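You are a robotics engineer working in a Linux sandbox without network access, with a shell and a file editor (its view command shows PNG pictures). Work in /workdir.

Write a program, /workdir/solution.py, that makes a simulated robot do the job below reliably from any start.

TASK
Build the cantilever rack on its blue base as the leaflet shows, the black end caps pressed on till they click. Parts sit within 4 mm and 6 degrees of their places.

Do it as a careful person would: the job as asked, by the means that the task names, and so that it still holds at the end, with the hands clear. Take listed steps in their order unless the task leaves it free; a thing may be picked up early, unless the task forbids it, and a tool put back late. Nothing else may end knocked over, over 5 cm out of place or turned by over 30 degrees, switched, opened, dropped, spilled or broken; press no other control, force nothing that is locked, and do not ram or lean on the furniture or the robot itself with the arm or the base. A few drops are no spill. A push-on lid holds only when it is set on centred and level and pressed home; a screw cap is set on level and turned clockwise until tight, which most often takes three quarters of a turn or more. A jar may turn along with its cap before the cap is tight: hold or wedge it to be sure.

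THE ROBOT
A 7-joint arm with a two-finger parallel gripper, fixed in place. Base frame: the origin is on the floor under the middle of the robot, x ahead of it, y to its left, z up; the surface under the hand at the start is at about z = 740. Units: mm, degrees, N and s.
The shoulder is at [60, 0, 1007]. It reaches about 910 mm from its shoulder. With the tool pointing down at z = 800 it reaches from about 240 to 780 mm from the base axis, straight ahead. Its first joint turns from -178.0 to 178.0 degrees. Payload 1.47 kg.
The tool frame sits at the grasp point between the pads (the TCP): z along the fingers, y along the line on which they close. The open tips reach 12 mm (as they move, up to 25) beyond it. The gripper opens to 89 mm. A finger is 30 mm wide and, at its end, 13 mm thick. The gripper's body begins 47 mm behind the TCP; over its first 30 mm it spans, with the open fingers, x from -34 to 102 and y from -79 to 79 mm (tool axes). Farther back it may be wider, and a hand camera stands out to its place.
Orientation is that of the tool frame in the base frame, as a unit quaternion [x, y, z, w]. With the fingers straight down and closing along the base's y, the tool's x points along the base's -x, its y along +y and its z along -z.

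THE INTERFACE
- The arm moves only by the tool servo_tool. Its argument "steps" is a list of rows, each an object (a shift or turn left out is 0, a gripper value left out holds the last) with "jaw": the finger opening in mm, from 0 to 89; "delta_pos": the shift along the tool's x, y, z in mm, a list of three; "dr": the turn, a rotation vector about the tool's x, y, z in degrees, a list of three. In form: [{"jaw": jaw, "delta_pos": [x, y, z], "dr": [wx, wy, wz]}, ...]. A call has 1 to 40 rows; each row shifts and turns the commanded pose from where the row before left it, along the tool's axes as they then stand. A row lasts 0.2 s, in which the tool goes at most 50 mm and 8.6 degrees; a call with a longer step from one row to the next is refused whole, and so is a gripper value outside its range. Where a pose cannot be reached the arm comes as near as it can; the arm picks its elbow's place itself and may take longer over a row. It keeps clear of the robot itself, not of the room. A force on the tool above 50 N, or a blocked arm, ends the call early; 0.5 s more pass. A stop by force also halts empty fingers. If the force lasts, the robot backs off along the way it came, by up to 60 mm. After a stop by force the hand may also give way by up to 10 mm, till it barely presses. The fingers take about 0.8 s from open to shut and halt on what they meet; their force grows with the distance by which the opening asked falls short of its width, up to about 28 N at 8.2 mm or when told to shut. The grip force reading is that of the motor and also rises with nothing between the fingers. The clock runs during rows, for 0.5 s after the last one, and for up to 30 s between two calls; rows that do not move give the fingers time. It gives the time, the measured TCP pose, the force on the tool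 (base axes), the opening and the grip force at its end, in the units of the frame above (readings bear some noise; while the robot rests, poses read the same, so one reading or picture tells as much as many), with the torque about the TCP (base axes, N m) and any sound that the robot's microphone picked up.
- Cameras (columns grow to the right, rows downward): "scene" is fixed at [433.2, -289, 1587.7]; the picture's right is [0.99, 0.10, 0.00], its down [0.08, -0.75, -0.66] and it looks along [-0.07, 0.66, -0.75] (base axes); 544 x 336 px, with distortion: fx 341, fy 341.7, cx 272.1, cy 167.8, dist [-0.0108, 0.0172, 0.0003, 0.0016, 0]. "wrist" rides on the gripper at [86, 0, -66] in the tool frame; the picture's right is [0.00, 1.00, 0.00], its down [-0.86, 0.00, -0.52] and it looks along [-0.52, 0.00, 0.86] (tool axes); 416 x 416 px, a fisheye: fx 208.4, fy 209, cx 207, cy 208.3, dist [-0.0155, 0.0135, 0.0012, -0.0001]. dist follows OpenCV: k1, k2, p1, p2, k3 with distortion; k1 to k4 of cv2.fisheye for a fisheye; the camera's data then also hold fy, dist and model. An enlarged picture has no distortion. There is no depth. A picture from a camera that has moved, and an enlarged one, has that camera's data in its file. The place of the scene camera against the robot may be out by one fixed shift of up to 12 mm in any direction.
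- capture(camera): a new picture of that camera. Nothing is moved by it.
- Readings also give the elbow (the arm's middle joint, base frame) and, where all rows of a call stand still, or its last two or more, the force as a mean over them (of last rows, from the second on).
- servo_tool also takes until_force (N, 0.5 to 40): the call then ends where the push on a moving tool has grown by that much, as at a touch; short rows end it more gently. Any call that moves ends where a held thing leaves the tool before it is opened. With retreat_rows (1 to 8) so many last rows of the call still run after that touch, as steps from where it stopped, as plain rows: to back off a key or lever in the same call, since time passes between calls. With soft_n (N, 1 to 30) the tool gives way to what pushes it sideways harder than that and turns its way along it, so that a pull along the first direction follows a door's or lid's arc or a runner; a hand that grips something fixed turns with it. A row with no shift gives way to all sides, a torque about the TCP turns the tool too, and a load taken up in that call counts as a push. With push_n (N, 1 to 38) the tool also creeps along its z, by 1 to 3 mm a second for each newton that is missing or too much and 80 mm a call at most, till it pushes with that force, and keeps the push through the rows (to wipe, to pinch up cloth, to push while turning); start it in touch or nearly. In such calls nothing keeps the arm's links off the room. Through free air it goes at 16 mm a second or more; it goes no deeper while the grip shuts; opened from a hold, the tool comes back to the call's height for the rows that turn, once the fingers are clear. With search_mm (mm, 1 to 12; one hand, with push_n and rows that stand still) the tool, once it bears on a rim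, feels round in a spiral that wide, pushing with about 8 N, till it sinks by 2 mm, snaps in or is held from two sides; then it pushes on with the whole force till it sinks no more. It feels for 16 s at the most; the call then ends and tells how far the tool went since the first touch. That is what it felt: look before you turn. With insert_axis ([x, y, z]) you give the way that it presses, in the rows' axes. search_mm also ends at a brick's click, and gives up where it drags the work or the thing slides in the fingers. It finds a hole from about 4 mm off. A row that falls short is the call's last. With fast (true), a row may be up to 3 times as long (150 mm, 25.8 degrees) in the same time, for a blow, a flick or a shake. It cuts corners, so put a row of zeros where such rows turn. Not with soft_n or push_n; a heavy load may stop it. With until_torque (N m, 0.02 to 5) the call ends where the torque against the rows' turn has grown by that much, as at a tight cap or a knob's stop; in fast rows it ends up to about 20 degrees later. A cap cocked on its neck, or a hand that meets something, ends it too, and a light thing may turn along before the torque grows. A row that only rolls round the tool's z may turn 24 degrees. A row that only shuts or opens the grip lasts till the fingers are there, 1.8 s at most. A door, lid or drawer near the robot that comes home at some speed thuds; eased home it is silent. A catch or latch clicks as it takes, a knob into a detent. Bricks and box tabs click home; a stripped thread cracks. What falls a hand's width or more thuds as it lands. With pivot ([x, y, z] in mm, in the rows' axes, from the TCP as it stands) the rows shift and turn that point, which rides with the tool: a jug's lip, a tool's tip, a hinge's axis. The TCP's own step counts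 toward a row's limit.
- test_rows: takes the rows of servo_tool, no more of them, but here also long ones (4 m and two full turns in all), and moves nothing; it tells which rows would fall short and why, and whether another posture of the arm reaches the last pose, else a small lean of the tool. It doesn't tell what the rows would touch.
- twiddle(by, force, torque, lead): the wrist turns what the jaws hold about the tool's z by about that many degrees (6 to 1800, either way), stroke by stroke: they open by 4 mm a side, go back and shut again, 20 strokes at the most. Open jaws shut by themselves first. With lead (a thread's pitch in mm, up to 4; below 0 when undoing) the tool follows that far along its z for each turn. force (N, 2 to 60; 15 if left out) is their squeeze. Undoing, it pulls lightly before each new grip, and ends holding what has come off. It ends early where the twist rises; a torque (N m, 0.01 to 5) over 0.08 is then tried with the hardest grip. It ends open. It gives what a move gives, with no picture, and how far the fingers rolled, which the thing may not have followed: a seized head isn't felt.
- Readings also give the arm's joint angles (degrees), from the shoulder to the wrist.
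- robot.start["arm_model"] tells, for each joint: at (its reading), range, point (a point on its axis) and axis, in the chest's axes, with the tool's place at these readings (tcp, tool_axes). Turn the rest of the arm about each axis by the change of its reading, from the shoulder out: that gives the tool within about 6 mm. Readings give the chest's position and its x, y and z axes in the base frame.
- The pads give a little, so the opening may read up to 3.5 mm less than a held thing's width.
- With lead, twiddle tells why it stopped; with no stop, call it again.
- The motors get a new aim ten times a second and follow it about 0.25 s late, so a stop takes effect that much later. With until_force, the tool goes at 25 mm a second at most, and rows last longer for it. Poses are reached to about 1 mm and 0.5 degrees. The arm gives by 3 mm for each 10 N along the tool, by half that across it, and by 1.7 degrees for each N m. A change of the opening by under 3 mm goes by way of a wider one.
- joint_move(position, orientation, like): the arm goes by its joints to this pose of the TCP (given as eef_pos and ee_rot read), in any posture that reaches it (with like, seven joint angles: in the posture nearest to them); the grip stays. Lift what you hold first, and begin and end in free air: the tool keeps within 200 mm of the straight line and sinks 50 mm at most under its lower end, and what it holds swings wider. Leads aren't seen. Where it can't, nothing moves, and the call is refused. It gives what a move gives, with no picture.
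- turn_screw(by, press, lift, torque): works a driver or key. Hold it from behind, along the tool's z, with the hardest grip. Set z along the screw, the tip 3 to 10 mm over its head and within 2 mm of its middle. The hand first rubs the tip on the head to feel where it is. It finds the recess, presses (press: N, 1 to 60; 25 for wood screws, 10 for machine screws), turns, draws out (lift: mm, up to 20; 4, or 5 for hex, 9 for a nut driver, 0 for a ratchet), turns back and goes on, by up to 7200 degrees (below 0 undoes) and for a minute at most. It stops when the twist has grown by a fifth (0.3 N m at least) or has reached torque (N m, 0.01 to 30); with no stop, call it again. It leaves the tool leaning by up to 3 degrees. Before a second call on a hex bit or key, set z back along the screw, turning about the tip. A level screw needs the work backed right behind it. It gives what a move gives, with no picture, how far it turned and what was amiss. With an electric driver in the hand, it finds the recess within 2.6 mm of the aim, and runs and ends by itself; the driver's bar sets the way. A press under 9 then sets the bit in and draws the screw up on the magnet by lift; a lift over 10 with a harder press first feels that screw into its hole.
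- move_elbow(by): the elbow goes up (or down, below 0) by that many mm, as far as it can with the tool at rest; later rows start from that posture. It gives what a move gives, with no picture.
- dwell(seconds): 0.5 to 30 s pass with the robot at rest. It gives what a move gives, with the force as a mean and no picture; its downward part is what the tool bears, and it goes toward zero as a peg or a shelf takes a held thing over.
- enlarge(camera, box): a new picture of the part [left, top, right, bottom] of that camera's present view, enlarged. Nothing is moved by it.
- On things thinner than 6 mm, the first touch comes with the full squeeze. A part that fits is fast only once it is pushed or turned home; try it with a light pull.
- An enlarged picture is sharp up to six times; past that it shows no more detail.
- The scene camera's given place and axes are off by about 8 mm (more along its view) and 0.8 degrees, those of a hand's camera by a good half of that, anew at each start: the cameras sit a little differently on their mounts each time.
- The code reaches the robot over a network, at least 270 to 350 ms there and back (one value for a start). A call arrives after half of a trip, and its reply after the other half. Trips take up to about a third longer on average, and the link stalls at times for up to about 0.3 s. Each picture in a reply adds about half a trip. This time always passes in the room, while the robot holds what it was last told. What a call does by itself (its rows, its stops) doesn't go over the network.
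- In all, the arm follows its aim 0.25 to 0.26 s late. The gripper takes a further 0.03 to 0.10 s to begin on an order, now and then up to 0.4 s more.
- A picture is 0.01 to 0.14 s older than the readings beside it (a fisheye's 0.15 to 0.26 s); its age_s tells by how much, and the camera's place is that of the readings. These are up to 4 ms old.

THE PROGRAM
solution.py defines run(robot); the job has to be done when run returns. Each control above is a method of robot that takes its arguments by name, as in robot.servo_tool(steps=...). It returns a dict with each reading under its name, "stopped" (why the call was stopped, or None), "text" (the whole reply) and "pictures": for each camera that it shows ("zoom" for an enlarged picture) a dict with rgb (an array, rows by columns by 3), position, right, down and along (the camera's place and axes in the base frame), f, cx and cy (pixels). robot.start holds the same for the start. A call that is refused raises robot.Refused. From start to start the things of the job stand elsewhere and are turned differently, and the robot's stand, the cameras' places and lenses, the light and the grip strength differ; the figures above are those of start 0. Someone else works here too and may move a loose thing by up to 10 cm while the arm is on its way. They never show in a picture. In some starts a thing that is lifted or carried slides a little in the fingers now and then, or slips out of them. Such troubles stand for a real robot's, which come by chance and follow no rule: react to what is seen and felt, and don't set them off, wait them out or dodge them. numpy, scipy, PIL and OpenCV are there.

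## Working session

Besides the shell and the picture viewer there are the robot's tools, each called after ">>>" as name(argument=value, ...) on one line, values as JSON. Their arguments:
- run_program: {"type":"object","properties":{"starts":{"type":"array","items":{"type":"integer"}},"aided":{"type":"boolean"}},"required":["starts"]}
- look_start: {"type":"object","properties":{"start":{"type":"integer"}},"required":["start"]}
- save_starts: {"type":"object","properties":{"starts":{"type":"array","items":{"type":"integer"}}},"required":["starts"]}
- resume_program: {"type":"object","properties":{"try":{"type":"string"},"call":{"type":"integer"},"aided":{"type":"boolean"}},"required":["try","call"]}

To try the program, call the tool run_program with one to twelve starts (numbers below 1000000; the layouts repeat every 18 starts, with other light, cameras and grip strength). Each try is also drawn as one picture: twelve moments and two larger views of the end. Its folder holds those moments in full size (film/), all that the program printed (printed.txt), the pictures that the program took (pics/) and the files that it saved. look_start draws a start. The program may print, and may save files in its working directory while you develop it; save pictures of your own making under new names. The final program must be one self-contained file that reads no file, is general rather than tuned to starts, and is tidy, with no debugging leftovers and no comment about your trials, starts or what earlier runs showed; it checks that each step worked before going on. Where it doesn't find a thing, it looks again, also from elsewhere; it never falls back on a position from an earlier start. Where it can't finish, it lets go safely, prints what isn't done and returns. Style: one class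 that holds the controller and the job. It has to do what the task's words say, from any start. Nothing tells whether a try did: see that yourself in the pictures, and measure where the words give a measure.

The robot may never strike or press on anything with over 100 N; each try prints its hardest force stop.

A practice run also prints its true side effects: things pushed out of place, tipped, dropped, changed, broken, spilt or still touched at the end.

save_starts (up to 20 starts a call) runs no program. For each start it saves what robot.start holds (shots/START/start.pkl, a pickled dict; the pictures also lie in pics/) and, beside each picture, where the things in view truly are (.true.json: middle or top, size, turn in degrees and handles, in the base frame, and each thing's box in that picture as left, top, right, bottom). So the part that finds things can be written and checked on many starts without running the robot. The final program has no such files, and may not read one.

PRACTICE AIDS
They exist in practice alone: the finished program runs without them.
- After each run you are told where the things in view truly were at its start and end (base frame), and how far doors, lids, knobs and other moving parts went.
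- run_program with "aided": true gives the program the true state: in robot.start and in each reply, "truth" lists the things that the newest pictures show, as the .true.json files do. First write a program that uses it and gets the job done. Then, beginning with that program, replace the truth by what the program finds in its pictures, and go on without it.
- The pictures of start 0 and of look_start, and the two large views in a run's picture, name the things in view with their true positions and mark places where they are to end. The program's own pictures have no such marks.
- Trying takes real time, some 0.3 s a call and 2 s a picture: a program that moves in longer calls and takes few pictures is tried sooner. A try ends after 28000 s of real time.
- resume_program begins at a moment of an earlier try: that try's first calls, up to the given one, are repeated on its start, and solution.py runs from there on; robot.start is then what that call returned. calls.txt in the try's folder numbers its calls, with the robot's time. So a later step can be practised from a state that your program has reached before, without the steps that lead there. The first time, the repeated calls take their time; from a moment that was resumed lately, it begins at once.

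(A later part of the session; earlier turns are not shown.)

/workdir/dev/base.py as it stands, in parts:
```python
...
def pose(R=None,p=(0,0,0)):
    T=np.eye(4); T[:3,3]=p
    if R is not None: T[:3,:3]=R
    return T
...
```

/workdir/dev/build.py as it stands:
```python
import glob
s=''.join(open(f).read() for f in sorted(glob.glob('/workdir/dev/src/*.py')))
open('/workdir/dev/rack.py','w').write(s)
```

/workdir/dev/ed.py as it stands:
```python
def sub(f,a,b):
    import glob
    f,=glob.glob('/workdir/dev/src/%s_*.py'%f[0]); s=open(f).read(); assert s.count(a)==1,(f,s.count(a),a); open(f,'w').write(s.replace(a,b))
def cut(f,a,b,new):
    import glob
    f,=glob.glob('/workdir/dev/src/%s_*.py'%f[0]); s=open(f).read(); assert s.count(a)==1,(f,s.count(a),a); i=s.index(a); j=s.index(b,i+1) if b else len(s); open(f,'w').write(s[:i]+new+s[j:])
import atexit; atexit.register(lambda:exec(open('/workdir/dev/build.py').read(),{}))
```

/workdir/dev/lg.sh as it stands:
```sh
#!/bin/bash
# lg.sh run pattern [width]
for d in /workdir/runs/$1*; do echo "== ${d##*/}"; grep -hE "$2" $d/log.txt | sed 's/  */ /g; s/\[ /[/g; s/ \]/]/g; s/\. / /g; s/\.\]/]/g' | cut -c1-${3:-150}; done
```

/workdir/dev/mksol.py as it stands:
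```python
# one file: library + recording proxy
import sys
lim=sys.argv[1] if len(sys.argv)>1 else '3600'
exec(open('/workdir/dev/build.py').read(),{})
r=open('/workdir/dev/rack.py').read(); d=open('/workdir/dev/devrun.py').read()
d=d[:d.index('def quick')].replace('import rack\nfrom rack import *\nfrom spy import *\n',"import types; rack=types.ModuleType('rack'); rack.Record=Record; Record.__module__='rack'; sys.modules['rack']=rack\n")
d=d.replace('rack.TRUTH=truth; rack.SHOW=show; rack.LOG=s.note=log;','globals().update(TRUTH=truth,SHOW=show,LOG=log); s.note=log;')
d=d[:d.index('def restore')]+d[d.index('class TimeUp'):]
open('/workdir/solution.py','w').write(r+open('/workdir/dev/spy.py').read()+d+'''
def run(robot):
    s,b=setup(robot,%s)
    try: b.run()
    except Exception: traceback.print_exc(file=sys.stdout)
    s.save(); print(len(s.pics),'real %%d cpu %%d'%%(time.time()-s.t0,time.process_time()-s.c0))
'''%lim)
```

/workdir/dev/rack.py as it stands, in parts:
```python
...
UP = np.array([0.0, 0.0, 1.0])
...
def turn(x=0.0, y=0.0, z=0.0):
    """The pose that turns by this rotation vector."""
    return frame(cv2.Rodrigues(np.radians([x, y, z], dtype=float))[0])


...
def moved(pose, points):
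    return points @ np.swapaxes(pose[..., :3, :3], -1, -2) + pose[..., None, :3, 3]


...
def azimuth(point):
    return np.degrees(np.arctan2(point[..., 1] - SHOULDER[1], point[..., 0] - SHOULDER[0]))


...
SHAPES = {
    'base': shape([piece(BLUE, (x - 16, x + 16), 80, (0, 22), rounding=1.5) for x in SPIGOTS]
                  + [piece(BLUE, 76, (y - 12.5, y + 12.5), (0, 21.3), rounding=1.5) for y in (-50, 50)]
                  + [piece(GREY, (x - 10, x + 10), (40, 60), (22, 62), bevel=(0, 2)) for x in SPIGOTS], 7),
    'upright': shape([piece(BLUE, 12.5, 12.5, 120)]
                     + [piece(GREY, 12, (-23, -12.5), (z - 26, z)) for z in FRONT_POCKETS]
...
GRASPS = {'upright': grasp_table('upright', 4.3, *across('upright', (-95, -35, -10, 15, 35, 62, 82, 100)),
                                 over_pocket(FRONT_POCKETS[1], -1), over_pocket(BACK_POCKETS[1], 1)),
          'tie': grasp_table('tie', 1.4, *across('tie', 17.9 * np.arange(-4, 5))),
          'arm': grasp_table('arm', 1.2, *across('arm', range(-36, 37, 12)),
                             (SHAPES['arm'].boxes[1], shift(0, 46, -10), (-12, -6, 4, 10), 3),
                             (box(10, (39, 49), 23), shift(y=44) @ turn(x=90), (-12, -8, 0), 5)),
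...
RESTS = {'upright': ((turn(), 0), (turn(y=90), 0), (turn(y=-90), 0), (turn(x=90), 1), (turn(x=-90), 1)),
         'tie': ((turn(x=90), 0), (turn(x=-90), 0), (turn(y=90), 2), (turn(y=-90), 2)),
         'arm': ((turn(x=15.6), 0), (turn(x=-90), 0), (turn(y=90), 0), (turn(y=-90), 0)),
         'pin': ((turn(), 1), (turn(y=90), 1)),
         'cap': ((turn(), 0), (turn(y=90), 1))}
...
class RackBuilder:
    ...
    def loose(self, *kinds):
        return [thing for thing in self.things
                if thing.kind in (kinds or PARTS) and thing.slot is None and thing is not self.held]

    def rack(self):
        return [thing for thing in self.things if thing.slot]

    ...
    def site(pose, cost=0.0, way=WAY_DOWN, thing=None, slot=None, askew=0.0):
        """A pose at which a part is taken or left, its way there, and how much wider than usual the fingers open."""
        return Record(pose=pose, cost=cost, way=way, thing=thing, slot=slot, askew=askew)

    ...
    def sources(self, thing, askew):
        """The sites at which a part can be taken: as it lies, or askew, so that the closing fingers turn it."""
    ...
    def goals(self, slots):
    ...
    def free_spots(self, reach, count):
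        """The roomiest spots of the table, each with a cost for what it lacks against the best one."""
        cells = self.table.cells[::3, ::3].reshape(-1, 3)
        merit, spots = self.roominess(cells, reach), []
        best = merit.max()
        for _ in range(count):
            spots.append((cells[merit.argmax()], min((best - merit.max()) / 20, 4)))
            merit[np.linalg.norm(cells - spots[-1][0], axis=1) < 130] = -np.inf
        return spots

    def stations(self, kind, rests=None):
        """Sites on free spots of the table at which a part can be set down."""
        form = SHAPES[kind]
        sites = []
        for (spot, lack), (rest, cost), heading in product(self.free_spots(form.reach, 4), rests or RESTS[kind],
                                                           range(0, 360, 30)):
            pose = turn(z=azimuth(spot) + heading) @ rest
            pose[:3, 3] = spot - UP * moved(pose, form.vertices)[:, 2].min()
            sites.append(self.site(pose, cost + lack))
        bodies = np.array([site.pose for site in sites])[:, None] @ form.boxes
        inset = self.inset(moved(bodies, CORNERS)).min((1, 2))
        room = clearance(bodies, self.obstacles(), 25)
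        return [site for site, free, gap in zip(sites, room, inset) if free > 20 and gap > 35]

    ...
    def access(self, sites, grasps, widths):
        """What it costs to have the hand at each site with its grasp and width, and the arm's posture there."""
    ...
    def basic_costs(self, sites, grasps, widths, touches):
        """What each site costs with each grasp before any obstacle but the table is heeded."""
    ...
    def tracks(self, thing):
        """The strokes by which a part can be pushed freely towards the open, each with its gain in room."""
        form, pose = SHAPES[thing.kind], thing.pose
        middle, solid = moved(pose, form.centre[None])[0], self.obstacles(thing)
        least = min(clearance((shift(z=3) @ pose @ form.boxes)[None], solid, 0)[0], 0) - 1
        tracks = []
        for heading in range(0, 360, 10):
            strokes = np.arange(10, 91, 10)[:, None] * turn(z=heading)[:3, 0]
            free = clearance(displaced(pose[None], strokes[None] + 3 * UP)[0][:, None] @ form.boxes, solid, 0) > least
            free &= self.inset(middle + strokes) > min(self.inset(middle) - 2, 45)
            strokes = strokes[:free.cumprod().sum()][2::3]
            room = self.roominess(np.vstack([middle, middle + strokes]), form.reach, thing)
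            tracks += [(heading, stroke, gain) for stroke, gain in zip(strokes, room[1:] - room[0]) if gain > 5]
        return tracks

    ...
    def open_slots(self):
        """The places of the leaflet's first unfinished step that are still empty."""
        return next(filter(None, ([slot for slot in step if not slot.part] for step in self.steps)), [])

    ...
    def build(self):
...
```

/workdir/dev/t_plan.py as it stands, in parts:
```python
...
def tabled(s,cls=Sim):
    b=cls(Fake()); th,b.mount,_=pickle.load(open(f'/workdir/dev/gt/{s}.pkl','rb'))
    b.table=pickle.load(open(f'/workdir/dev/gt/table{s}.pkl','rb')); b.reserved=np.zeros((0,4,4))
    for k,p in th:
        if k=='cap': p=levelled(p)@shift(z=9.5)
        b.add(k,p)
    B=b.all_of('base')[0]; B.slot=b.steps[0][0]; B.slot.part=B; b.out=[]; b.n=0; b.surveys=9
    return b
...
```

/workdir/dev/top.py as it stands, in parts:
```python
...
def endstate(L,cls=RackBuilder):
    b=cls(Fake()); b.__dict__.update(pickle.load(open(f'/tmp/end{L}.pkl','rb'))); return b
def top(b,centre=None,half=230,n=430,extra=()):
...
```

```bash
cd /workdir/dev; export OMP_NUM_THREADS=1 OPENBLAS_NUM_THREADS=1; cat > t18.py <<'E'
from why import *
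import t_plan
class S(t_plan.Sim):
    def run_errand(s,t):
        print('errand',[(e.kind,e.pose[:2,3].round()) for e in s.errands],len(s.tracks(t)),s.out[-1:])
        if t.kind=='arm' and t.pose[0,3]>540: s.I.append(top(s,t.pose[:3,3],170))
        return super().run_errand(t)
    def fetch(s,slots): return False
b=t_plan.tabled(62,S); b.I=[]; rack.LOG=lambda *a:0; b.build(); print(b.out)
cv2.imwrite('/tmp/m.png',np.hstack(b.I[-2:])[...,::-1])
E
python3 t18.py | grep -v "^upright"
```

```text
errand [('upright', array([611., 192.]))] 17 []
errand [('arm', array([689., 598.]))] 19 ['*upr[8] 10° 74° |']
errand [('pin', array([537., 344.]))] 4 ['*arm ASKEW[15] 45° 45° |']
errand [('pin', array([537., 344.])), ('arm', array([555., 379.]))] 0 ['*arm ASKEW[15] 45° 45° |']
errand [('pin', array([537., 344.]))] 4 ['*arm ASKEW[15] 45° 45° |']
errand [('arm', array([555., 379.]))] 0 ['*arm ASKEW[15] 45° 45° |']
['*upr[8] 10° 74° |', '*arm ASKEW[15] 45° 45° |']
```

View /tmp/m.png

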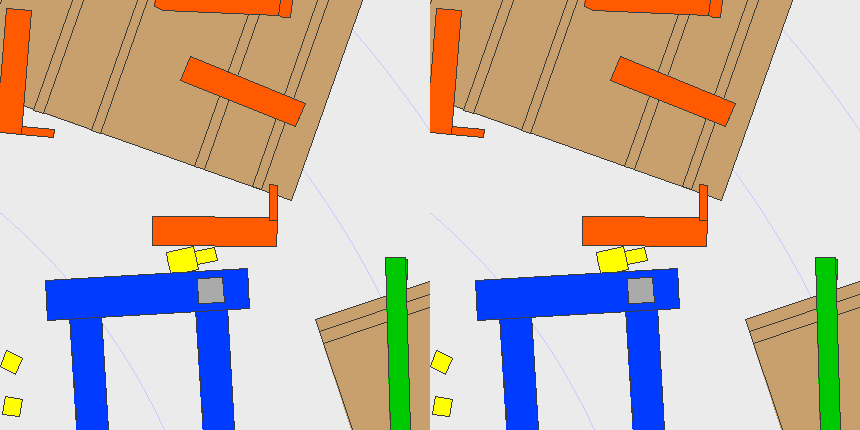

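```bash
cd /workdir/dev; export OMP_NUM_THREADS=1 OPENBLAS_NUM_THREADS=1; cat > /tmp/e.py <<'E'
import sys; sys.path.insert(0,'/workdir/dev')
from ed import *
sub('i',"room[1:] - room[0]) if gain > 5]","room[1:] - room[0]) if gain > -20]")
E
python3 /tmp/e.py; python3 t18.py | grep -v "^upright" | cut -c1-600;  python3 t_plan.py 59 62 60 56 45 46 47 48 49 50 51 52 53 54 55 57 58 61 2>&1 | cut -c1-500
```

```text
errand [('upright', array([611., 192.]))] 18 []
errand [('arm', array([689., 598.]))] 41 ['*upr[8] 10° 74° |']
errand [('pin', array([537., 344.]))] 5 ['*arm ASKEW[15] 45° 45° |']
errand [('pin', array([537., 344.])), ('arm', array([555., 379.]))] 6 ['*arm ASKEW[15] 45° 45° |']
errand [('pin', array([537., 344.]))] 13 ['PUSH arm [555. 379.] by [30.  0.] [1] 2°']
errand [('pin', array([537., 344.])), ('arm', array([585., 379.]))] 14 ['PUSH arm [555. 379.] by [30.  0.] [1] 2°']
errand [('pin', array([537., 344.]))] 45 ['*arm[3] 9° 0° |']
errand [('pin', array([447., 344.]))] 46 ['PUSH pin [537. 344.] by [-90.   0.] [0] 5°']
errand [('pin', array([493., 382.]))] 31 ['PUSH pin [447. 344.] by [46. 39.] [0] 16°']
['*upr[8] 10° 74° |', '*arm ASKEW[15] 45° 45° |', 'PUSH arm [555. 379.] by [30.  0.] [1] 2°', '*arm[3] 9° 0° |', 'PUSH pin [537. 344.] by [-90.   0.] [0] 5°', 'PUSH pin [447. 344.] by [46. 39.] [0] 16°', '*pin[5] 15° 0° |']
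L8 34s regrasps 7  *upr[8] 10° 74° |; *arm ASKEW[15] 45° 45° |; PUSH arm [555. 379.] by [30.  0.] [1] 2°; *arm[3] 9° 0° |; PUSH pin [537. 344.] by [-90.   0.] [0] 5°; PUSH pin [447. 344.] by [46. 39.] [0] 16°; *pin[5] 15° 0° | 
L5 36s regrasps 6  *upr[4] 59° 60° |; *pin[3] 30° 29° |; PUSH arm [-54. 490.] by [-59.  10.] [1] 10°; *tie[6] 29° 60° |; *cap[2] 0° 0° | 
L6 23s regrasps 3  *pin[28] 0° 0° |; PUSH pin [627. 612.] by [ 78. -45.] [3] 46°; PUSH pin [705. 567.] by [ 39. -46.] [2] 38°; PUSH pin [743. 521.] by [ -0. -90.] [1] 44°; PUSH pin [743. 431.] by [-30. -52.] [0] 29°; *pin[11] 14° 75° | 
L2 27s regrasps 7  *arm[9] 0° 0° |; *arm[15] 0° 0° |; PUSH pin [491. 114.] by [-19.  23.] [3] 12°; *upr[4] 14° 75° |; PUSH pin [472. 137.] by [ 46. -39.] [0] 0° 
L10 16s regrasps 2  arm[23] 0° 0° | 
L9 31s regrasps 1  *upr[5] 15° 14° | FAIL upright [[654, 498, 763]]
L11 14s regrasps 5   
L12 19s regrasps 4  *arm[18] 43° 60° | 
L13 18s regrasps 5  *tie[4] 0° 0° |; tie[25] 30° 59° | 
L15 10s regrasps 2   
L14 15s regrasps 3  *arm[1] 9° 14° |; *tie[14] 59° 30° | 
L17 13s regrasps 4  arm[27] 74° 14° | 
L0 9s regrasps 1   
L16 27s regrasps 10  *arm[4] 15° 15° |; *arm[23] 7° 7° DROP |; *tie ASKEW[16] 14° 75° |; *upr[3] 45° 44° |; *cap[3] 30° 29° |; arm[32] 0° 0° | 
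L1 17s regrasps 5  *arm[29] 32° 14° | 
L3 18s regrasps 5  *tie[8] 15° 75° |; arm[35] 30° 60° | FAIL cap []
L7 11s regrasps 5  *arm[5] 30° 30° | 
L4 27s regrasps 7  tie[29] 0° 89° |; tie[24] 0° 0° |; tie[23] 60° 60° |; tie[23] 0° 90° | 
```

```bash
cd /workdir/dev; export OMP_NUM_THREADS=1 OPENBLAS_NUM_THREADS=1; python3 top.py 9; python3 why.py 9; cat > t19.py <<'E'
from why import *
b=endstate(9); print(b.out); t=b.loose('upright')[0]; print(t.pose,t.stays); print(b.free_spots(122,4)); st=b.stations('upright'); print(len(st),[ (s.pose[:3,3].round(),s.pose[2,:3].round()) for s in st[::6]])
G,W,Tc,Q=GRASPS['upright']
for name,S in (('goal',b.goals(b.open_slots())),('src',b.sources(t,False))):
    basic=b.basic_costs(S,G,W,Tc); i,j=np.nonzero(np.isfinite(basic)); cost,J=b.access([S[k] for k in i],G[j],W[j]); ok=np.isfinite(cost); print(name,len(S),len(i),ok.sum(),np.unique(np.c_[G[j[ok]][:,:3,1],G[j[ok]][:,:3,2]].round(1),axis=0))
E
python3 t19.py
```

```text
L 9 upright [654. 498. 763.] [0. 1. 0.] r 775
L 9
upright src cost 0 basic 276 fingers 274 hand 267 both 267 +ik 76 +arm 64 access 64 best finger gap [6. 6. 6.]
   to a station: 4.3
  without rack:upright src cost 0 basic 276 fingers 274 hand 267 both 267 +ik 76 +arm 76 access 76 best finger gap [6. 6. 6.]
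   to a station: 4.3
['upr[4] 44° 45°', '*upr[5] 15° 14° |']
[[ -0.64  -0.     0.77 654.  ]
 [  0.77  -0.     0.64 498.  ]
 [  0.     1.     0.   763.  ]
 [  0.     0.     0.     1.  ]] True
[(array([600., -42., 740.]), np.float64(0.0)), (array([-12., 606., 740.]), np.float64(0.5699093077327447)), (array([798., 318., 740.]), np.float64(0.9126227535056366)), (array([600., 102., 740.]), np.float64(2.0567386174411313))]
84 [(array([600., -42., 860.]), array([0., 0., 1.])), (array([600., -42., 860.]), array([0., 0., 1.])), (array([-12., 606., 860.]), array([0., 0., 1.])), (array([-12., 606., 860.]), array([0., 0., 1.])), (array([798., 318., 860.]), array([0., 0., 1.])), (array([798., 318., 860.]), array([0., 0., 1.])), (array([798., 318., 752.]), array([-1.,  0.,  0.])), (array([798., 318., 752.]), array([-1.,  0.,  0.])), (array([798., 318., 752.]), array([1., 0., 0.])), (array([798., 318., 752.]), array([1., 0., 0.])), (array([798., 318., 763.]), array([0., 1., 0.])), (array([798., 318., 763.]), array([0., 1., 0.])), (array([798., 318., 763.]), array([ 0., -1.,  0.])), (array([798., 318., 763.]), array([ 0., -1.,  0.]))]
goal 1 595 472 [[-1.   0.   0.  -0.  -1.  -0.3]
 [-1.   0.   0.  -0.  -1.  -0. ]
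 [-1.   0.   0.  -0.  -0.9 -0.5]
 [-1.   0.   0.  -0.  -0.7 -0.7]
 [-1.   0.   0.  -0.  -0.5 -0.9]
 [-1.   0.   0.  -0.  -0.3 -1. ]
 [-1.   0.   0.   0.   0.  -1. ]
 [-1.   0.   0.   0.   0.3 -1. ]
 [-1.   0.   0.   0.   0.5 -0.9]
 [-1.   0.   0.   0.   0.7 -0.7]
 [-1.   0.   0.   0.   0.9 -0.5]
 [-1.   0.   0.   0.   1.  -0.3]
 [-1.   0.   0.   0.   1.   0. ]
 [ 0.  -1.  -0.  -0.7  0.  -0.7]
 [ 0.  -1.  -0.  -0.5  0.  -0.9]
 [ 0.  -1.  -0.  -0.3  0.  -1. ]
 [ 0.  -1.   0.   0.   0.  -1. ]
 [ 0.  -1.   0.   0.3  0.  -1. ]
 [ 0.  -1.   0.   0.5  0.  -0.9]
 [ 0.   1.   0.  -0.9  0.  -0.5]
 [ 0.   1.   0.  -0.7  0.  -0.7]
 [ 0.   1.   0.  -0.5  0.  -0.9]
 [ 0.   1.   0.  -0.3  0.  -1. ]
 [ 0.   1.   0.   0.   0.  -1. ]
 [ 0.   1.   0.   0.3  0.  -1. ]
 [ 0.   1.   0.   0.5  0.  -0.9]
 [ 1.  -0.  -0.  -0.  -1.  -0.3]
 [ 1.  -0.  -0.  -0.  -1.  -0. ]
 [ 1.   0.  -0.  -0.  -0.9 -0.5]
 [ 1.   0.  -0.  -0.  -0.7 -0.7]
 [ 1.   0.  -0.  -0.  -0.5 -0.9]
 [ 1.   0.  -0.  -0.  -0.3 -1. ]
 [ 1.   0.   0.   0.   0.  -1. ]
 [ 1.   0.   0.   0.   0.3 -1. ]
 [ 1.   0.   0.   0.   0.5 -0.9]
 [ 1.   0.   0.   0.   0.7 -0.7]
 [ 1.  -0.   0.   0.   0.9 -0.5]
 [ 1.  -0.   0.   0.   1.  -0.3]
 [ 1.  -0.   0.   0.   1.   0. ]]
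src 1 276 64 [[-1.   0.   0.  -0.  -1.  -0. ]
 [-1.   0.   0.  -0.  -1.   0.3]
 [-1.   0.   0.  -0.  -0.9  0.5]
 [-1.   0.   0.  -0.  -0.7  0.7]
 [-1.   0.   0.  -0.  -0.5  0.9]
 [ 1.  -0.  -0.  -0.  -1.  -0. ]
 [ 1.  -0.  -0.  -0.  -1.   0.3]
 [ 1.  -0.  -0.  -0.  -0.9  0.5]]
```

View /tmp/m.png

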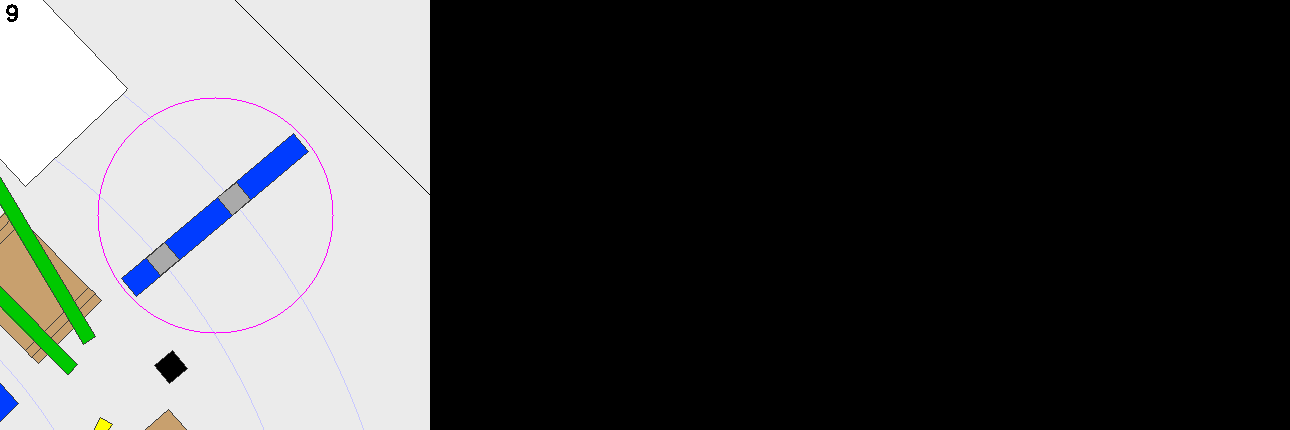

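```bash
cd /workdir/dev; export OMP_NUM_THREADS=1 OPENBLAS_NUM_THREADS=1; cat > /tmp/e.py <<'E'
import sys; sys.path.insert(0,'/workdir/dev')
from ed import *
cut('i',"    def stations(","        bodies = np.array([site.pose",'''    def stations(self, kind, rests=None):
        """Sites on free spots of the table at which a part can be set down. Long parts fit fewer of the spots."""
        form = SHAPES[kind]
        spots = self.free_spots(min(form.reach, 70), 12 if form.reach > 100 else 5)
        sites = []
        for (spot, lack), (rest, cost), heading in product(spots, rests or RESTS[kind], range(0, 360, 30)):
            pose = turn(z=azimuth(spot) + heading) @ rest
            pose[:3, 3] = spot - UP * moved(pose, form.vertices)[:, 2].min()
            sites.append(self.site(pose, cost + lack))
''')
sub('i',"axis=1) < 130] = -np.inf","axis=1) < 100] = -np.inf")
E
python3 /tmp/e.py;  python3 t_plan.py 45 52 58 57 2>&1 | cut -c1-500; V=1 python3 t_plan.py 45 | cut -c1-200
```

```text
L9 21s regrasps 6  arm[23] 15° 15° | 
L16 36s regrasps 10  *arm[4] 15° 15° |; *arm[23] 7° 7° DROP |; *tie ASKEW[16] 14° 15° |; *upr[5] 45° 44° |; *cap[3] 30° 29° |; tie[26] 15° 75° |; arm[32] 0° 0° | 
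L4 21s regrasps 5  tie[28] 0° 90° |; tie[24] 0° 89° | 
L3 21s regrasps 5  *tie[6] 15° 15° |; arm[35] 30° 60° | FAIL cap []
L9 20s regrasps 6  upr[4] 44° 45°; upr[15] 15° 14° |; upr[3] 14° 74°; tie[8] 2° 0°; tie[3] 14° 15°; arm[2] 24° 15°; arm[10] 9° 15° |; arm[5] 45° 30°; pin[2] 0° 0°; pin[5] 0° 0°; arm[10] 29° 29° |; arm
```

```bash
cd /workdir/dev; python3 mksol.py 3300
```

```text
(no output)
```

>>> run_program(starts=[149,150,152,153], aided=true)

```text
start 149: the program ran to its end; ended at 3421 s after 2056 calls; force stops 0; side effects: none; picture: runs/021_start149/film.png
truly, at the start (base frame, mm): blue rack base middle [336.0, 367.0, 771.0], turned -91.0 degrees; blue upright middle [428.0, 635.0, 860.0], turned 1.0 degrees; blue upright middle [749.0, 502.0, 860.0], turned 69.0 degrees; orange arm middle [-74.0, 309.0, 758.0], turned -7.0 degrees; yellow stop pin middle [472.0, 675.0, 759.0], turned 102.0 degrees; orange arm middle [-12.0, 581.0, 750.0], turned 3.0 degrees; yellow stop pin middle [779.0, 344.0, 759.0], turned -98.0 degrees; orange arm middle [177.0, 540.0, 750.0], turned -2.0 degrees; yellow stop pin middle [439.0, 527.0, 759.0], turned -67.0 degrees; orange arm middle [-138.0, 383.0, 750.0], turned 84.0 degrees; yellow stop pin middle [477.0, 336.0, 759.0], turned -120.0 degrees; orange arm middle [40.0, 498.0, 774.0], turned -7.0 degrees; yellow stop pin middle [460.0, 414.0, 759.0], turned 92.0 degrees; yellow stop pin middle [691.0, 291.0, 759.0], turned 162.0 degrees; green back tie middle [309.0, 516.0, 762.0], turned 3.0 degrees; green back tie middle [307.0, 566.0, 762.0], turned 3.0 degrees
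truly, at the end (base frame, mm): blue rack base middle [341.0, 371.0, 771.0], turned -93.0 degrees; blue upright middle [395.0, 458.0, 882.0], turned -93.0 degrees; blue upright middle [384.0, 278.0, 882.0], turned -93.0 degrees; orange arm middle [-74.0, 309.0, 758.0], turned -7.0 degrees; yellow stop pin middle [295.0, 464.0, 823.0], turned 98.0 degrees; orange arm middle [331.0, 461.0, 868.0], turned -93.0 degrees; yellow stop pin middle [-211.0, 423.0, 747.0], turned 118.0 degrees; orange arm middle [323.0, 282.0, 798.0], turned -93.0 degrees; yellow stop pin middle [173.0, 339.0, 747.0], turned -50.0 degrees; orange arm middle [323.0, 282.0, 876.0], turned -93.0 degrees; yellow stop pin middle [-119.0, 408.0, 759.0], turned -166.0 degrees; orange arm middle [334.0, 462.0, 798.0], turned -93.0 degrees; yellow stop pin middle [283.0, 285.0, 901.0], turned 125.0 degrees; orange arm middle [-54.0, 490.0, 758.0], turned -90.0 degrees; yellow stop pin middle [284.0, 284.0, 823.0], turned 99.0 degrees; green back tie middle [409.0, 367.0, 917.0], turned -93.0 degrees
Not done. Still to be fitted: pin, arm, arm, pin, pin, cap, cap.
466 real 2278 cpu 154

start 150: the program ran to its end; ended at 1578 s after 971 calls; force stops 0; side effects: none; picture: runs/021_start150/film.png
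truly, at the start (base frame, mm): blue rack base middle [337.0, 273.0, 771.0], turned -42.0 degrees; blue upright middle [427.0, 393.0, 780.0], turned -139.0 degrees; blue upright middle [540.0, 163.0, 860.0], turned 49.0 degrees; orange arm middle [32.0, 513.0, 750.0], turned -176.0 degrees; yellow stop pin middle [703.0, 77.0, 759.0], turned 42.0 degrees; orange arm middle [267.0, 422.0, 753.0], turned 145.0 degrees; yellow stop pin middle [547.0, -27.0, 759.0], turned 43.0 degrees; orange arm middle [203.0, 425.0, 774.0], turned -43.0 degrees; yellow stop pin middle [467.0, 317.0, 759.0], turned 39.0 degrees; orange arm middle [172.0, 679.0, 750.0], turned -4.0 degrees; yellow stop pin middle [432.0, 123.0, 765.0], turned -27.0 degrees; orange arm middle [182.0, 509.0, 773.0], turned -40.0 degrees; yellow stop pin middle [311.0, 143.0, 759.0], turned 28.0 degrees; orange arm middle [154.0, 352.0, 751.0], turned 65.0 degrees; yellow stop pin middle [627.0, 612.0, 747.0], turned -78.0 degrees; green back tie middle [637.0, 371.0, 747.0], turned -40.0 degrees
truly, at the end (base frame, mm): blue rack base middle [367.0, 277.0, 771.0], turned -42.0 degrees; blue upright middle [333.0, 374.0, 882.0], turned -42.0 degrees; blue upright middle [466.0, 253.0, 882.0], turned -42.0 degrees; orange arm middle [425.0, 207.0, 876.0], turned -42.0 degrees; yellow stop pin middle [265.0, 300.0, 823.0], turned 13.0 degrees; orange arm middle [291.0, 327.0, 954.0], turned -42.0 degrees; yellow stop pin middle [398.0, 178.0, 901.0], turned 121.0 degrees; orange arm middle [292.0, 329.0, 798.0], turned -42.0 degrees; yellow stop pin middle [440.0, 318.0, 747.0], turned -174.0 degrees; orange arm middle [292.0, 328.0, 876.0], turned -42.0 degrees; yellow stop pin middle [399.0, 178.0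, 823.0], turned -81.0 degrees; orange arm middle [425.0, 208.0, 798.0], turned -42.0 degrees; yellow stop pin middle [265.0, 298.0, 901.0], turned -154.0 degrees; orange arm middle [424.0, 206.0, 954.0], turned -42.0 degrees; yellow stop pin middle [627.0, 612.0, 747.0], turned -78.0 degrees; green back tie middle [413.0, 328.0, 917.0], turned -42.0 degrees
Not done. Still to be fitted: pin, pin, cap, cap.
248 real 1097 cpu 131

start 152: the program ran to its end; ended at 2234 s after 1279 calls; force stops 0; side effects: none; picture: runs/021_start152/film.png
truly, at the start (base frame, mm): blue rack base middle [507.0, 226.0, 771.0], turned -87.0 degrees; blue upright middle [547.0, -153.0, 860.0], turned 35.0 degrees; blue upright middle [611.0, 192.0, 765.0], turned 159.0 degrees; orange arm middle [562.0, 548.0, 765.0], turned -95.0 degrees; yellow stop pin middle [394.0, 262.0, 759.0], turned -116.0 degrees; orange arm middle [467.0, 645.0, 755.0], turned -81.0 degrees; yellow stop pin middle [612.0, -193.0, 759.0], turned -78.0 degrees; orange arm middle [409.0, 491.0, 759.0], turned 98.0 degrees; yellow stop pin middle [406.0, 91.0, 759.0], turned -84.0 degrees; orange arm middle [689.0, 598.0, 750.0], turned 2.0 degrees; yellow stop pin middle [537.0, 344.0, 747.0], turned 101.0 degrees; orange arm middle [577.0, 476.0, 774.0], turned -112.0 degrees; yellow stop pin middle [731.0, -64.0, 759.0], turned 84.0 degrees; orange arm middle [555.0, 379.0, 754.0], turned 89.0 degrees; yellow stop pin middle [395.0, 227.0, 759.0], turned 81.0 degrees; green back tie middle [788.0, 129.0, 747.0], turned -104.0 degrees
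truly, at the end (base frame, mm): blue rack base middle [506.0, 226.0, 771.0], turned -86.0 degrees; blue upright middle [549.0, 320.0, 882.0], turned -86.0 degrees; blue upright middle [561.0, 140.0, 882.0], turned -86.0 degrees; orange arm middle [499.0, 136.0, 876.0], turned -86.0 degrees; yellow stop pin middle [448.0, 314.0, 901.0], turned 128.0 degrees; orange arm middle [488.0, 316.0, 876.0], turned -86.0 degrees; yellow stop pin middle [449.0, 313.0, 823.0], turned -128.0 degrees; orange arm middle [487.0, 315.0, 954.0], turned -86.0 degrees; yellow stop pin middle [459.0, 133.0, 979.0], turned -145.0 degrees; orange arm middle [500.0, 136.0, 798.0], turned -86.0 degrees; yellow stop pin middle [448.0, 313.0, 979.0], turned -106.0 degrees; orange arm middle [489.0, 316.0, 798.0], turned -86.0 degrees; yellow stop pin middle [461.0, 134.0, 823.0], turned 23.0 degrees; orange arm middle [498.0, 135.0, 954.0], turned -86.0 degrees; yellow stop pin middle [460.0, 133.0, 901.0], turned 62.0 degrees; green back tie middle [575.0, 231.0, 917.0], turned -86.0 degrees
The rack is built.
298 real 1484 cpu 159

start 153: the program ran to its end; ended at 1436 s after 824 calls; force stops 1, the hardest at 50 N; side effects: none; picture: runs/021_start153/film.png
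truly, at the start (base frame, mm): blue rack base middle [312.0, 279.0, 771.0], turned 44.0 degrees; blue upright middle [420.0, 190.0, 860.0], turned 157.0 degrees; blue upright middle [752.0, 353.0, 763.0], turned 137.0 degrees; orange arm middle [112.0, 417.0, 755.0], turned 136.0 degrees; yellow stop pin middle [584.0, 57.0, 759.0], turned 31.0 degrees; orange arm middle [231.0, 487.0, 755.0], turned -132.0 degrees; yellow stop pin middle [510.0, -29.0, 759.0], turned 83.0 degrees; orange arm middle [199.0, 354.0, 750.0], turned 111.0 degrees; yellow stop pin middle [648.0, 24.0, 759.0], turned -143.0 degrees; orange arm middle [223.0, 706.0, 750.0], turned 22.0 degrees; yellow stop pin middle [534.0, 271.0, 759.0], turned 150.0 degrees; orange arm middle [172.0, 603.0, 759.0], turned 131.0 degrees; yellow stop pin middle [681.0, 53.0, 759.0], turned 10.0 degrees; orange arm middle [292.0, 551.0, 759.0], turned 148.0 degrees; yellow stop pin middle [328.0, 445.0, 759.0], turned -126.0 degrees; green back tie middle [431.0, 403.0, 762.0], turned -45.0 degrees
truly, at the end (base frame, mm): blue rack base middle [312.0, 279.0, 771.0], turned 44.0 degrees; blue upright middle [343.0, 377.0, 882.0], turned 44.0 degrees; blue upright middle [213.0, 252.0, 882.0], turned 44.0 degrees; orange arm middle [386.0, 333.0, 798.0], turned 44.0 degrees; orange arm middle [255.0, 209.0, 798.0], turned 44.0 degrees; orange arm middle [386.0, 332.0, 876.0], turned 44.0 degrees; yellow stop pin middle [413.0, 305.0, 823.0], turned -32.0 degrees; orange arm middle [256.0, 207.0, 954.0], turned 44.0 degrees; yellow stop pin middle [413.0, 304.0, 901.0], turned 171.0 degrees; orange arm middle [256.0, 208.0, 876.0], turned 44.0 degrees; yellow stop pin middle [414.0, 304.0, 979.0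], turned -154.0 degrees; orange arm middle [386.0, 332.0, 954.0], turned 44.0 degrees; yellow stop pin middle [284.0, 179.0, 979.0], turned -143.0 degrees; green back tie middle [265.0, 329.0, 917.0], turned 44.0 degrees; green back tie middle [264.0, 330.0, 817.0], turned 44.0 degrees; black end cap middle [214.0, 251.0, 1004.0], turned 44.0 degrees
The rack is built.
172 real 985 cpu 82
```

```bash
cd /workdir/dev; ./lg.sh 021_start150 "STUCK|ODD|REFUSED|search|stock|errand|UNSEAT|examine|inspect|SLID|END" 170;  ./lg.sh 021_start149 "STUCK|ODD|REFUSED|search|stock|errand|UNSEAT|examine|inspect|SLID|END" 150
```

```text
== 021_start150
99 135s stock [] [('cap', array([671., 21., 750]), ''), ('cap', array([629., 55., 750]), '')]
99 141s errand pin [432.3 124.1 765.2]
120 171s errand pin [627.4 612 748.7]
141 192s search [655.6 621.4 770] ['pin']
170 223s inspect [19.4 23.5 -0.1 -0 0 -0.1] 0.5 True T[-0 0.8 0.3] tilt 0/0
599 738s search [467.1 316.5 770] ['pin']
599 738s errand pin [461.5 306.5 748.9]
621 763s search [439.5 324.8 770] ['pin']
621 763s errand pin [451.6 311.5 748.9]
642 786s search [436.7 337.4 770] ['pin']
642 786s errand pin [446.1 315.1 748.5]
747 881s stock [] [('cap', array([629., 55., 749]), ''), ('cap', array([672., 21., 749]), '')]
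747 882s errand pin [446.3 315.4 748.4]
775 911s search [427.5 337.1 770] []
775 911s errand pin [627.6 612.3 748.5]
775 914s errand pin [440.1 318.3 748.8]
871 996s stock [] [('cap', array([672., 21., 750]), ''), ('cap', array([629., 55., 750]), '')]
871 997s errand pin [440.2 318.1 748.6]
871 999s errand pin [627.6 612.5 747.9]
968 1085s stock [] [('cap', array([671., 21., 750]), ''), ('cap', array([629., 55., 750]), '')]
968 1085s errand pin [627.8 612.3 748.9]
968 1088s errand pin [440.1 318 749]
968 1091s END ['pin', 'pin']
== 021_start149
100 130s stock [] [('cap', array([512., 289., 749]), ''), ('cap', array([440., 569., 751]), '')]
100 141s errand pin [472 676.3 759.2]
117 166s search [427.3 636.5 770] []
164 221s errand cap [439.6 568.9 750.9]
183 242s STUCK the pin slipped out of the fingers
193 251s search [185.3 351.8 770] []
202 257s search [186.5 352.9 770] []
218 271s search [439.6 568.9 770] []
218 271s errand cap [439.7 568.9 749.1]
272 340s inspect [-0.3 -0 -0 0 -0 0.1] 0.46 True T[0.2 2 -0] tilt 0/0
275 346s grip upright SLID [2.3 -0.3 8.3 1.3] 0.26 0.56 0.60 T[-0.7 0.1 0] tilt 1/2 G[-9 -1 10]
319 416s inspect [-0.7 -0.2 0.2 0 0 0.1] 0.65 True T[0 2.4 0.2] tilt 0/0
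322 421s grip upright SLID [-7.7 -0.6 3.8 20.7] 0.38 0.72 0.64 T[-1.4 -0.9 -0.8] tilt 20/21 G[-75 0 93]
381 483s grip tie SLID [-1.8 -0.6 1.3 3.6] 0.37 0.61 0.40 T[-0.6 -0.8 -1.9] tilt 4/2 G[-17 0 38]
438 554s grip arm SLID [-3.4 -0.7 -1.9 0.5] 0.32 0.84 0.75 T[-2.1 -1.2 0.4] tilt 15/15 G[-25 1 36]
517 648s grip arm SLID [-2 -0.7 1.1 1.7] 0.33 0.50 0.82 T[-1.7 -1.2 0.2] tilt 90/90 G[4 -13 25]
535 669s inspect [-1.2 0.1 0 -0 0 0.2] 0.62 True T[0.1 1.9 0] tilt 0/0
547 681s examine pin [0 0 0 -0 -0 -0] 0.0 False T[2 -1.2 -1.8] tilt 1/1
564 698s search [286 277.8 770] []
564 698s errand pin [284 279.8 829.6]
583 717s grip pin SLID [-0.2 -0.7 0.7 2.5] 0.47 0.65 0.41 T[-0.1 -0.6 -0.8] tilt 3/5 G[0 -0 26]
628 765s grip arm SLID [-0.9 -0.5 3 -0.3] 0.54 0.77 0.83 T[-1.1 -0.9 0.9] tilt 90/90 G[-4 13 25]
663 816s grip arm SLID [-1 -0.5 1.4 -2.3] 0.51 0.78 0.76 T[-0.4 -0.8 0.2] tilt 90/90 G[-13 -13 21]
685 839s grip arm SLID [-7 -0.5 6.3 -0.3] 0.03 0.39 0.23 T[14.6 -0.4 -12.8] tilt 90/95 G[-12 -0 37]
716 874s search [460 415.8 770] []
749 907s inspect [-5.5 4.6 0.2 -0 0 -2.8] 0.64 True T[-0.3 2.2 0.1] tilt 0/0
762 922s examine pin [1.9 -1.1 -0.1 2.8 2.9 -33.3] 0.44 False T[-0.3 -0.4 2.4] tilt 4/4
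772 931s examine arm [1.6 -0.4 6.8 -4.1 -23.7 -13.1] 0.1 False T[3 1.1 15.5] tilt 24/36
786 945s inspect [0.2 0.2 0 0 -0 -0] 0.64 True T[-0.1 2 0.2] tilt 0/0
798 960s examine pin [1.2 -1.1 -0.5 2.6 1.9 -4.6] 0.62 False T[-0.2 0.3 2.1] tilt 3/4
809 971s examine arm [-2.6 -15.4 -4.2 19.4 8.4 -1.1] 0.09 False T[-11.8 6.2 4.7] tilt 21/36
819 983s STUCK the pin did not go home
859 1047s inspect [0.1 0 0 -0 0 0] 0.63 True T[-0.3 2.1 0.2] tilt 0/0
871 1061s examine pin [1.6 -1 -0.6 1.5 -0.5 -4.2] 0.53 False T[-0.1 -0.1 2] tilt 1/1
882 1071s examine arm [3.7 19 7.1 33 1.1 -2.9] 0.26 False T[22.3 -2 16.7] tilt 33/36
891 1084s STUCK the pin did not go home
903 1098s inspect [0.2 0.1 0 0 0 -0] 0.63 True T[-0.2 2 0.2] tilt 0/0
915 1112s examine pin [1.5 -1 -0.6 1.6 -0.7 3.1] 0.58 False T[-0.1 -0 1.9] tilt 2/2
925 1124s examine arm [4.1 1.5 -2.4 34 1.3 2.9] 0.05 False T[4.7 -1.4 7.4] tilt 34/36
929 1130s grip pin SLID [2.1 -0.1 1.7 -0.9] 0.46 0.81 0.31 T[1.6 -0.5 -2.6] tilt 1/1 G[-11 0 31]
936 1140s STUCK the pin did not go home
974 1187s inspect [0.2 0.2 0 0 0 -0] 0.63 True T[-0.1 2 0.2] tilt 0/0
985 1202s examine pin [1.1 -1.3 -0.4 2.9 0.3 -6.4] 0.55 False T[-0.4 0.4 2.2] tilt 3/3
996 1215s examine arm [2.3 14.4 2.6 39.4 6.2 5.6] 0.08 False T[17.7 -0.3 12.3] tilt 40/36
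1004 1225s STUCK the pin did not go home
1011 1233s STUCK the pin did not go home
1015 1237s grip pin SLID [-0.7 -0.6 1.1 -2.4] 0.29 0.46 0.11 T[-0.6 -0.9 -0.5] tilt 2/0 G[-1 0 25]
1037 1256s grip pin SLID [-0.1 -0.7 1 -2.6] 0.31 0.55 0.27 T[0.7 -0.7 -0.9] tilt 3/0 G[-1 -0 25]
1046 1266s STUCK the pin did not go home
1059 1281s inspect [0.2 0.3 0.1 0 -0 -0] 0.62 True T[0 2 0.3] tilt 0/0
1072 1296s examine pin [1.3 -0.8 -0.8 1.6 -0.2 -6.2] 0.59 False T[0.1 0.2 1.8] tilt 1/2
1082 1307s examine arm [2.3 5.9 -2.3 35.4 2.6 0.6] 0.3 False T[9.2 0.2 7.4] tilt 35/36
1092 1319s STUCK the pin did not go home
1097 1325s grip pin SLID [-0 0.1 3 0.3] 0.21 0.47 0.20 T[-0.8 -0.2 -1.2] tilt 0/3 G[1 -0 29]
1137 1358s inspect [0.1 0.1 0.1 0 0 -0] 0.63 True T[-0.2 2.1 0.3] tilt 0/0
1149 1374s examine pin [1.2 -0.9 -0.2 3.4 0.3 -14.6] 0.59 False T[-1 0.3 2.3] tilt 3/4
1160 1383s examine arm [1.4 -6.2 -8.4 34.6 4.3 0.6] 0.24 False T[-2.8 0.7 1.4] tilt 35/36
1169 1393s STUCK the pin did not go home
1182 1405s inspect [0.1 0.3 0.1 0 -0 -0] 0.64 True T[-0 2.1 0.2] tilt 0/0
1193 1418s examine pin [1.1 -0.9 -0.1 2.7 0.3 -6.3] 0.58 False T[-0.9 0.4 2.4] tilt 3/3
1203 1427s examine arm [1.2 -8 -5.5 31.6 1.7 -1.2] 0.05 False T[-4.7 1 4.3] tilt 31/36
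1207 1431s grip pin SLID [1.1 -0.4 2.4 -3.1] 0.40 0.54 0.23 T[1.8 -0.3 -2] tilt 2/1 G[-1 -0 29]
1215 1441s STUCK the pin did not go home
1252 1473s inspect [0.2 0.2 0.1 0 0 -0] 0.64 True T[-0.1 2 0.2] tilt 0/0
1265 1487s examine pin [0.9 -0.9 -0.3 2.5 -1.2 -4.1] 0.57 False T[-1 0.6 2.3] tilt 3/3
1275 1496s examine arm [0.8 21.6 9.9 36.4 4 1.3] 0.49 True T[25 -0.3 19.5] tilt 36/36
1283 1504s STUCK the pin did not go home
1296 1516s inspect [0.3 0.1 0.1 0 0 0] 0.65 True T[-0.2 1.9 0.2] tilt 0/0
1309 1530s examine pin [1.2 -0.6 -0.7 4 -2.2 -11.4] 0.5 False T[-0.6 0.2 1.8] tilt 4/3
1320 1540s examine arm [0.7 6.6 -1.4 36.8 4.6 1.8] 0.45 True T[10 0.7 8.3] tilt 37/36
1330 1550s STUCK the pin did not go home
1334 1554s grip pin SLID [-1.9 -0.7 1.3 -1.6] 0.31 0.56 0.46 T[-0.4 -0.3 -0.5] tilt 2/1 G[-1 -0 26]
1369 1587s inspect [0.2 0.2 0 0 -0 -0] 0.64 True T[-0.1 2 0.2] tilt 0/0
1381 1601s examine pin [0.9 -0.7 -0.5 3 -0.6 -6.1] 0.63 False T[-0.8 0.5 2] tilt 3/3
1391 1610s examine arm [1.5 -12.2 -5.3 28.4 -0.4 -1.7] 0.06 False T[-8.8 1 4.6] tilt 28/36
1395 1614s grip pin SLID [1.3 -0.5 2.6 -3.1] 0.21 0.52 0.05 T[0.8 -0.6 -1.6] tilt 5/2 G[-1 0 29]
1402 1621s STUCK the pin did not go home
1415 1634s inspect [0.1 0.2 -0 0 0 -0] 0.63 True T[-0.1 2.1 0.1] tilt 0/0
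1428 1650s examine pin [1.1 -0.8 -0.5 1.5 0.4 -14.6] 0.57 False T[-0.8 0.3 2] tilt 1/2
1438 1659s examine arm [2.9 1.7 -3.1 35.3 2.8 6.1] 0.06 False T[5 -1.2 6.7] tilt 35/36
1446 1669s STUCK the pin did not go home
1487 1707s inspect [0.1 0.3 0.1 0 -0 -0] 0.64 True T[-0 2.1 0.3] tilt 0/0
1498 1720s examine pin [1.1 -0.8 -0.6 4 -1.7 -3.7] 0.54 False T[-0.9 0.4 2] tilt 4/3
1509 1730s examine arm [2.1 9.7 0.7 34.6 1.2 1.6] 0.07 False T[13 -0.8 10.4] tilt 34/36
1518 1741s STUCK the pin did not go home
1532 1755s inspect [0.1 -0 0.1 -0 0 0] 0.63 True T[-0.3 2.1 0.2] tilt 0/0
1544 1768s examine pin [1 -0.9 -0.1 2.5 0 -10.8] 0.59 False T[-1 0.4 2.5] tilt 2/3
1554 1777s examine arm [1.3 1.7 -2.6 34.1 5.3 3.3] 0.06 False T[5.1 0.4 7.2] tilt 34/36
1563 1788s STUCK the pin did not go home
1565 1792s STUCK the pin slipped out of the fingers
1575 1799s search [-174.2 444.9 770] []
1584 1805s search [-174.2 444.4 770] []
1617 1841s inspect [0.2 0.1 0 -0 0 0] 0.64 True T[-0.2 2 0.2] tilt 0/0
1630 1857s examine pin [1.2 -0.8 -0.1 2.9 0.4 -9.3] 0.59 False T[-0.8 0.3 2.5] tilt 3/4
1640 1867s examine arm [-1.7 -6.2 7.2 -2.2 -19.9 -14.9] 0.18 False T[-2.6 3.8 17] tilt 20/36
1648 1877s STUCK the pin did not go home
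1662 1891s inspect [-0 0 0.2 0 0 -0] 0.64 True T[-0.3 2.2 0.3] tilt 0/0
1676 1906s examine pin [1.1 -0.9 -0.5 3.2 0.5 -4.3] 0.55 False T[-1 0.4 2] tilt 3/3
1687 1916s examine arm [0.6 -12.4 -5.4 25 -10.1 -2.9] 0.11 False T[-9 1.8 4.4] tilt 27/36
1695 1927s STUCK the pin did not go home
1733 1965s STUCK the pin did not go home
1741 1974s STUCK the pin did not go home
1745 1978s grip pin SLID [-1.2 -0.4 2.2 -1.4] 0.31 0.53 0.04 T[-1.6 -0.5 0] tilt 1/0 G[-6 0 29]
1781 2009s inspect [0.2 0 0.1 -0 -0 -0] 0.62 True T[-0.3 2.1 0.3] tilt 0/0
1794 2021s examine pin [0.5 -0.6 -0.2 1.8 -0.6 -6.9] 0.63 False T[-0.7 0.9 2.3] tilt 2/2
1804 2029s examine arm [-1.2 0.8 2.6 6 -1.9 -12.6] 0.18 False T[4.4 2.9 12.4] tilt 6/36
1808 2034s grip pin SLID [-0.5 -0.6 3.3 -1.3] 0.18 0.43 0.34 T[-0.9 -1.5 0] tilt 2/2 G[5 1 31]
1816 2042s STUCK the pin did not go home
1829 2054s inspect [0.1 0.2 -0.1 0 0 0] 0.63 True T[-0.1 2.1 0.1] tilt 0/0
1842 2068s examine pin [0.8 -1 -0.3 0.8 1.3 -4.9] 0.56 False T[-1 0.6 2.2] tilt 2/2
1852 2077s examine arm [-1.4 -1.7 3.7 4.1 -7.2 -13.6] 0.13 False T[1.8 3.2 13.5] tilt 8/36
1861 2086s STUCK the pin did not go home
1898 2121s inspect [0.2 0.1 -0 -0 -0 -0] 0.62 True T[-0.2 2 0.1] tilt 0/0
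1909 2133s examine pin [0.8 -1.1 -0.6 1.9 -0 -20] 0.54 False T[-1.1 0.7 2] tilt 2/2
1919 2142s examine arm [0.7 0.3 -4.7 36.8 3.2 1.4] 0.1 False T[3.7 1.1 5.1] tilt 37/36
1928 2151s STUCK the pin did not go home
1942 2163s inspect [0.2 0.3 0 0 0 -0] 0.64 True T[-0 2 0.2] tilt 0/0
1954 2176s examine pin [1.1 -0.7 -0.4 2.9 -2 -5.5] 0.58 False T[-0.7 0.4 2.1] tilt 3/2
1964 2186s examine arm [1 -8.2 -6.5 26.7 9.2 8.7] 0.07 False T[-4.9 1.2 3.3] tilt 28/36
1968 2190s grip pin SLID [-0.3 -0.7 2.8 -0.9] 0.23 0.47 0.28 T[-1 -1.2 -0.1] tilt 2/1 G[6 0 30]
1976 2197s STUCK the pin did not go home
2012 2229s inspect [0.2 0.3 0.1 0 0 0] 0.64 True T[-0 2 0.2] tilt 0/0
2024 2245s examine pin [1.1 -0.9 -0.2 2.8 -2.2 -8.3] 0.55 False T[-1 0.4 2.3] tilt 3/2
2034 2255s examine arm [0.3 25.4 12.1 36.1 3.3 0.8] 0.49 True T[28.8 0 21.7] tilt 36/36
2042 2265s STUCK the pin did not go home
2042 2265s END ['pin']
2046 2269s grip pin SLID [-0.2 -0.8 3.9 -0.8] 0.11 0.38 0.31 T[-1.6 -1.2 0.3] tilt 1/1 G[13 0 30]
```

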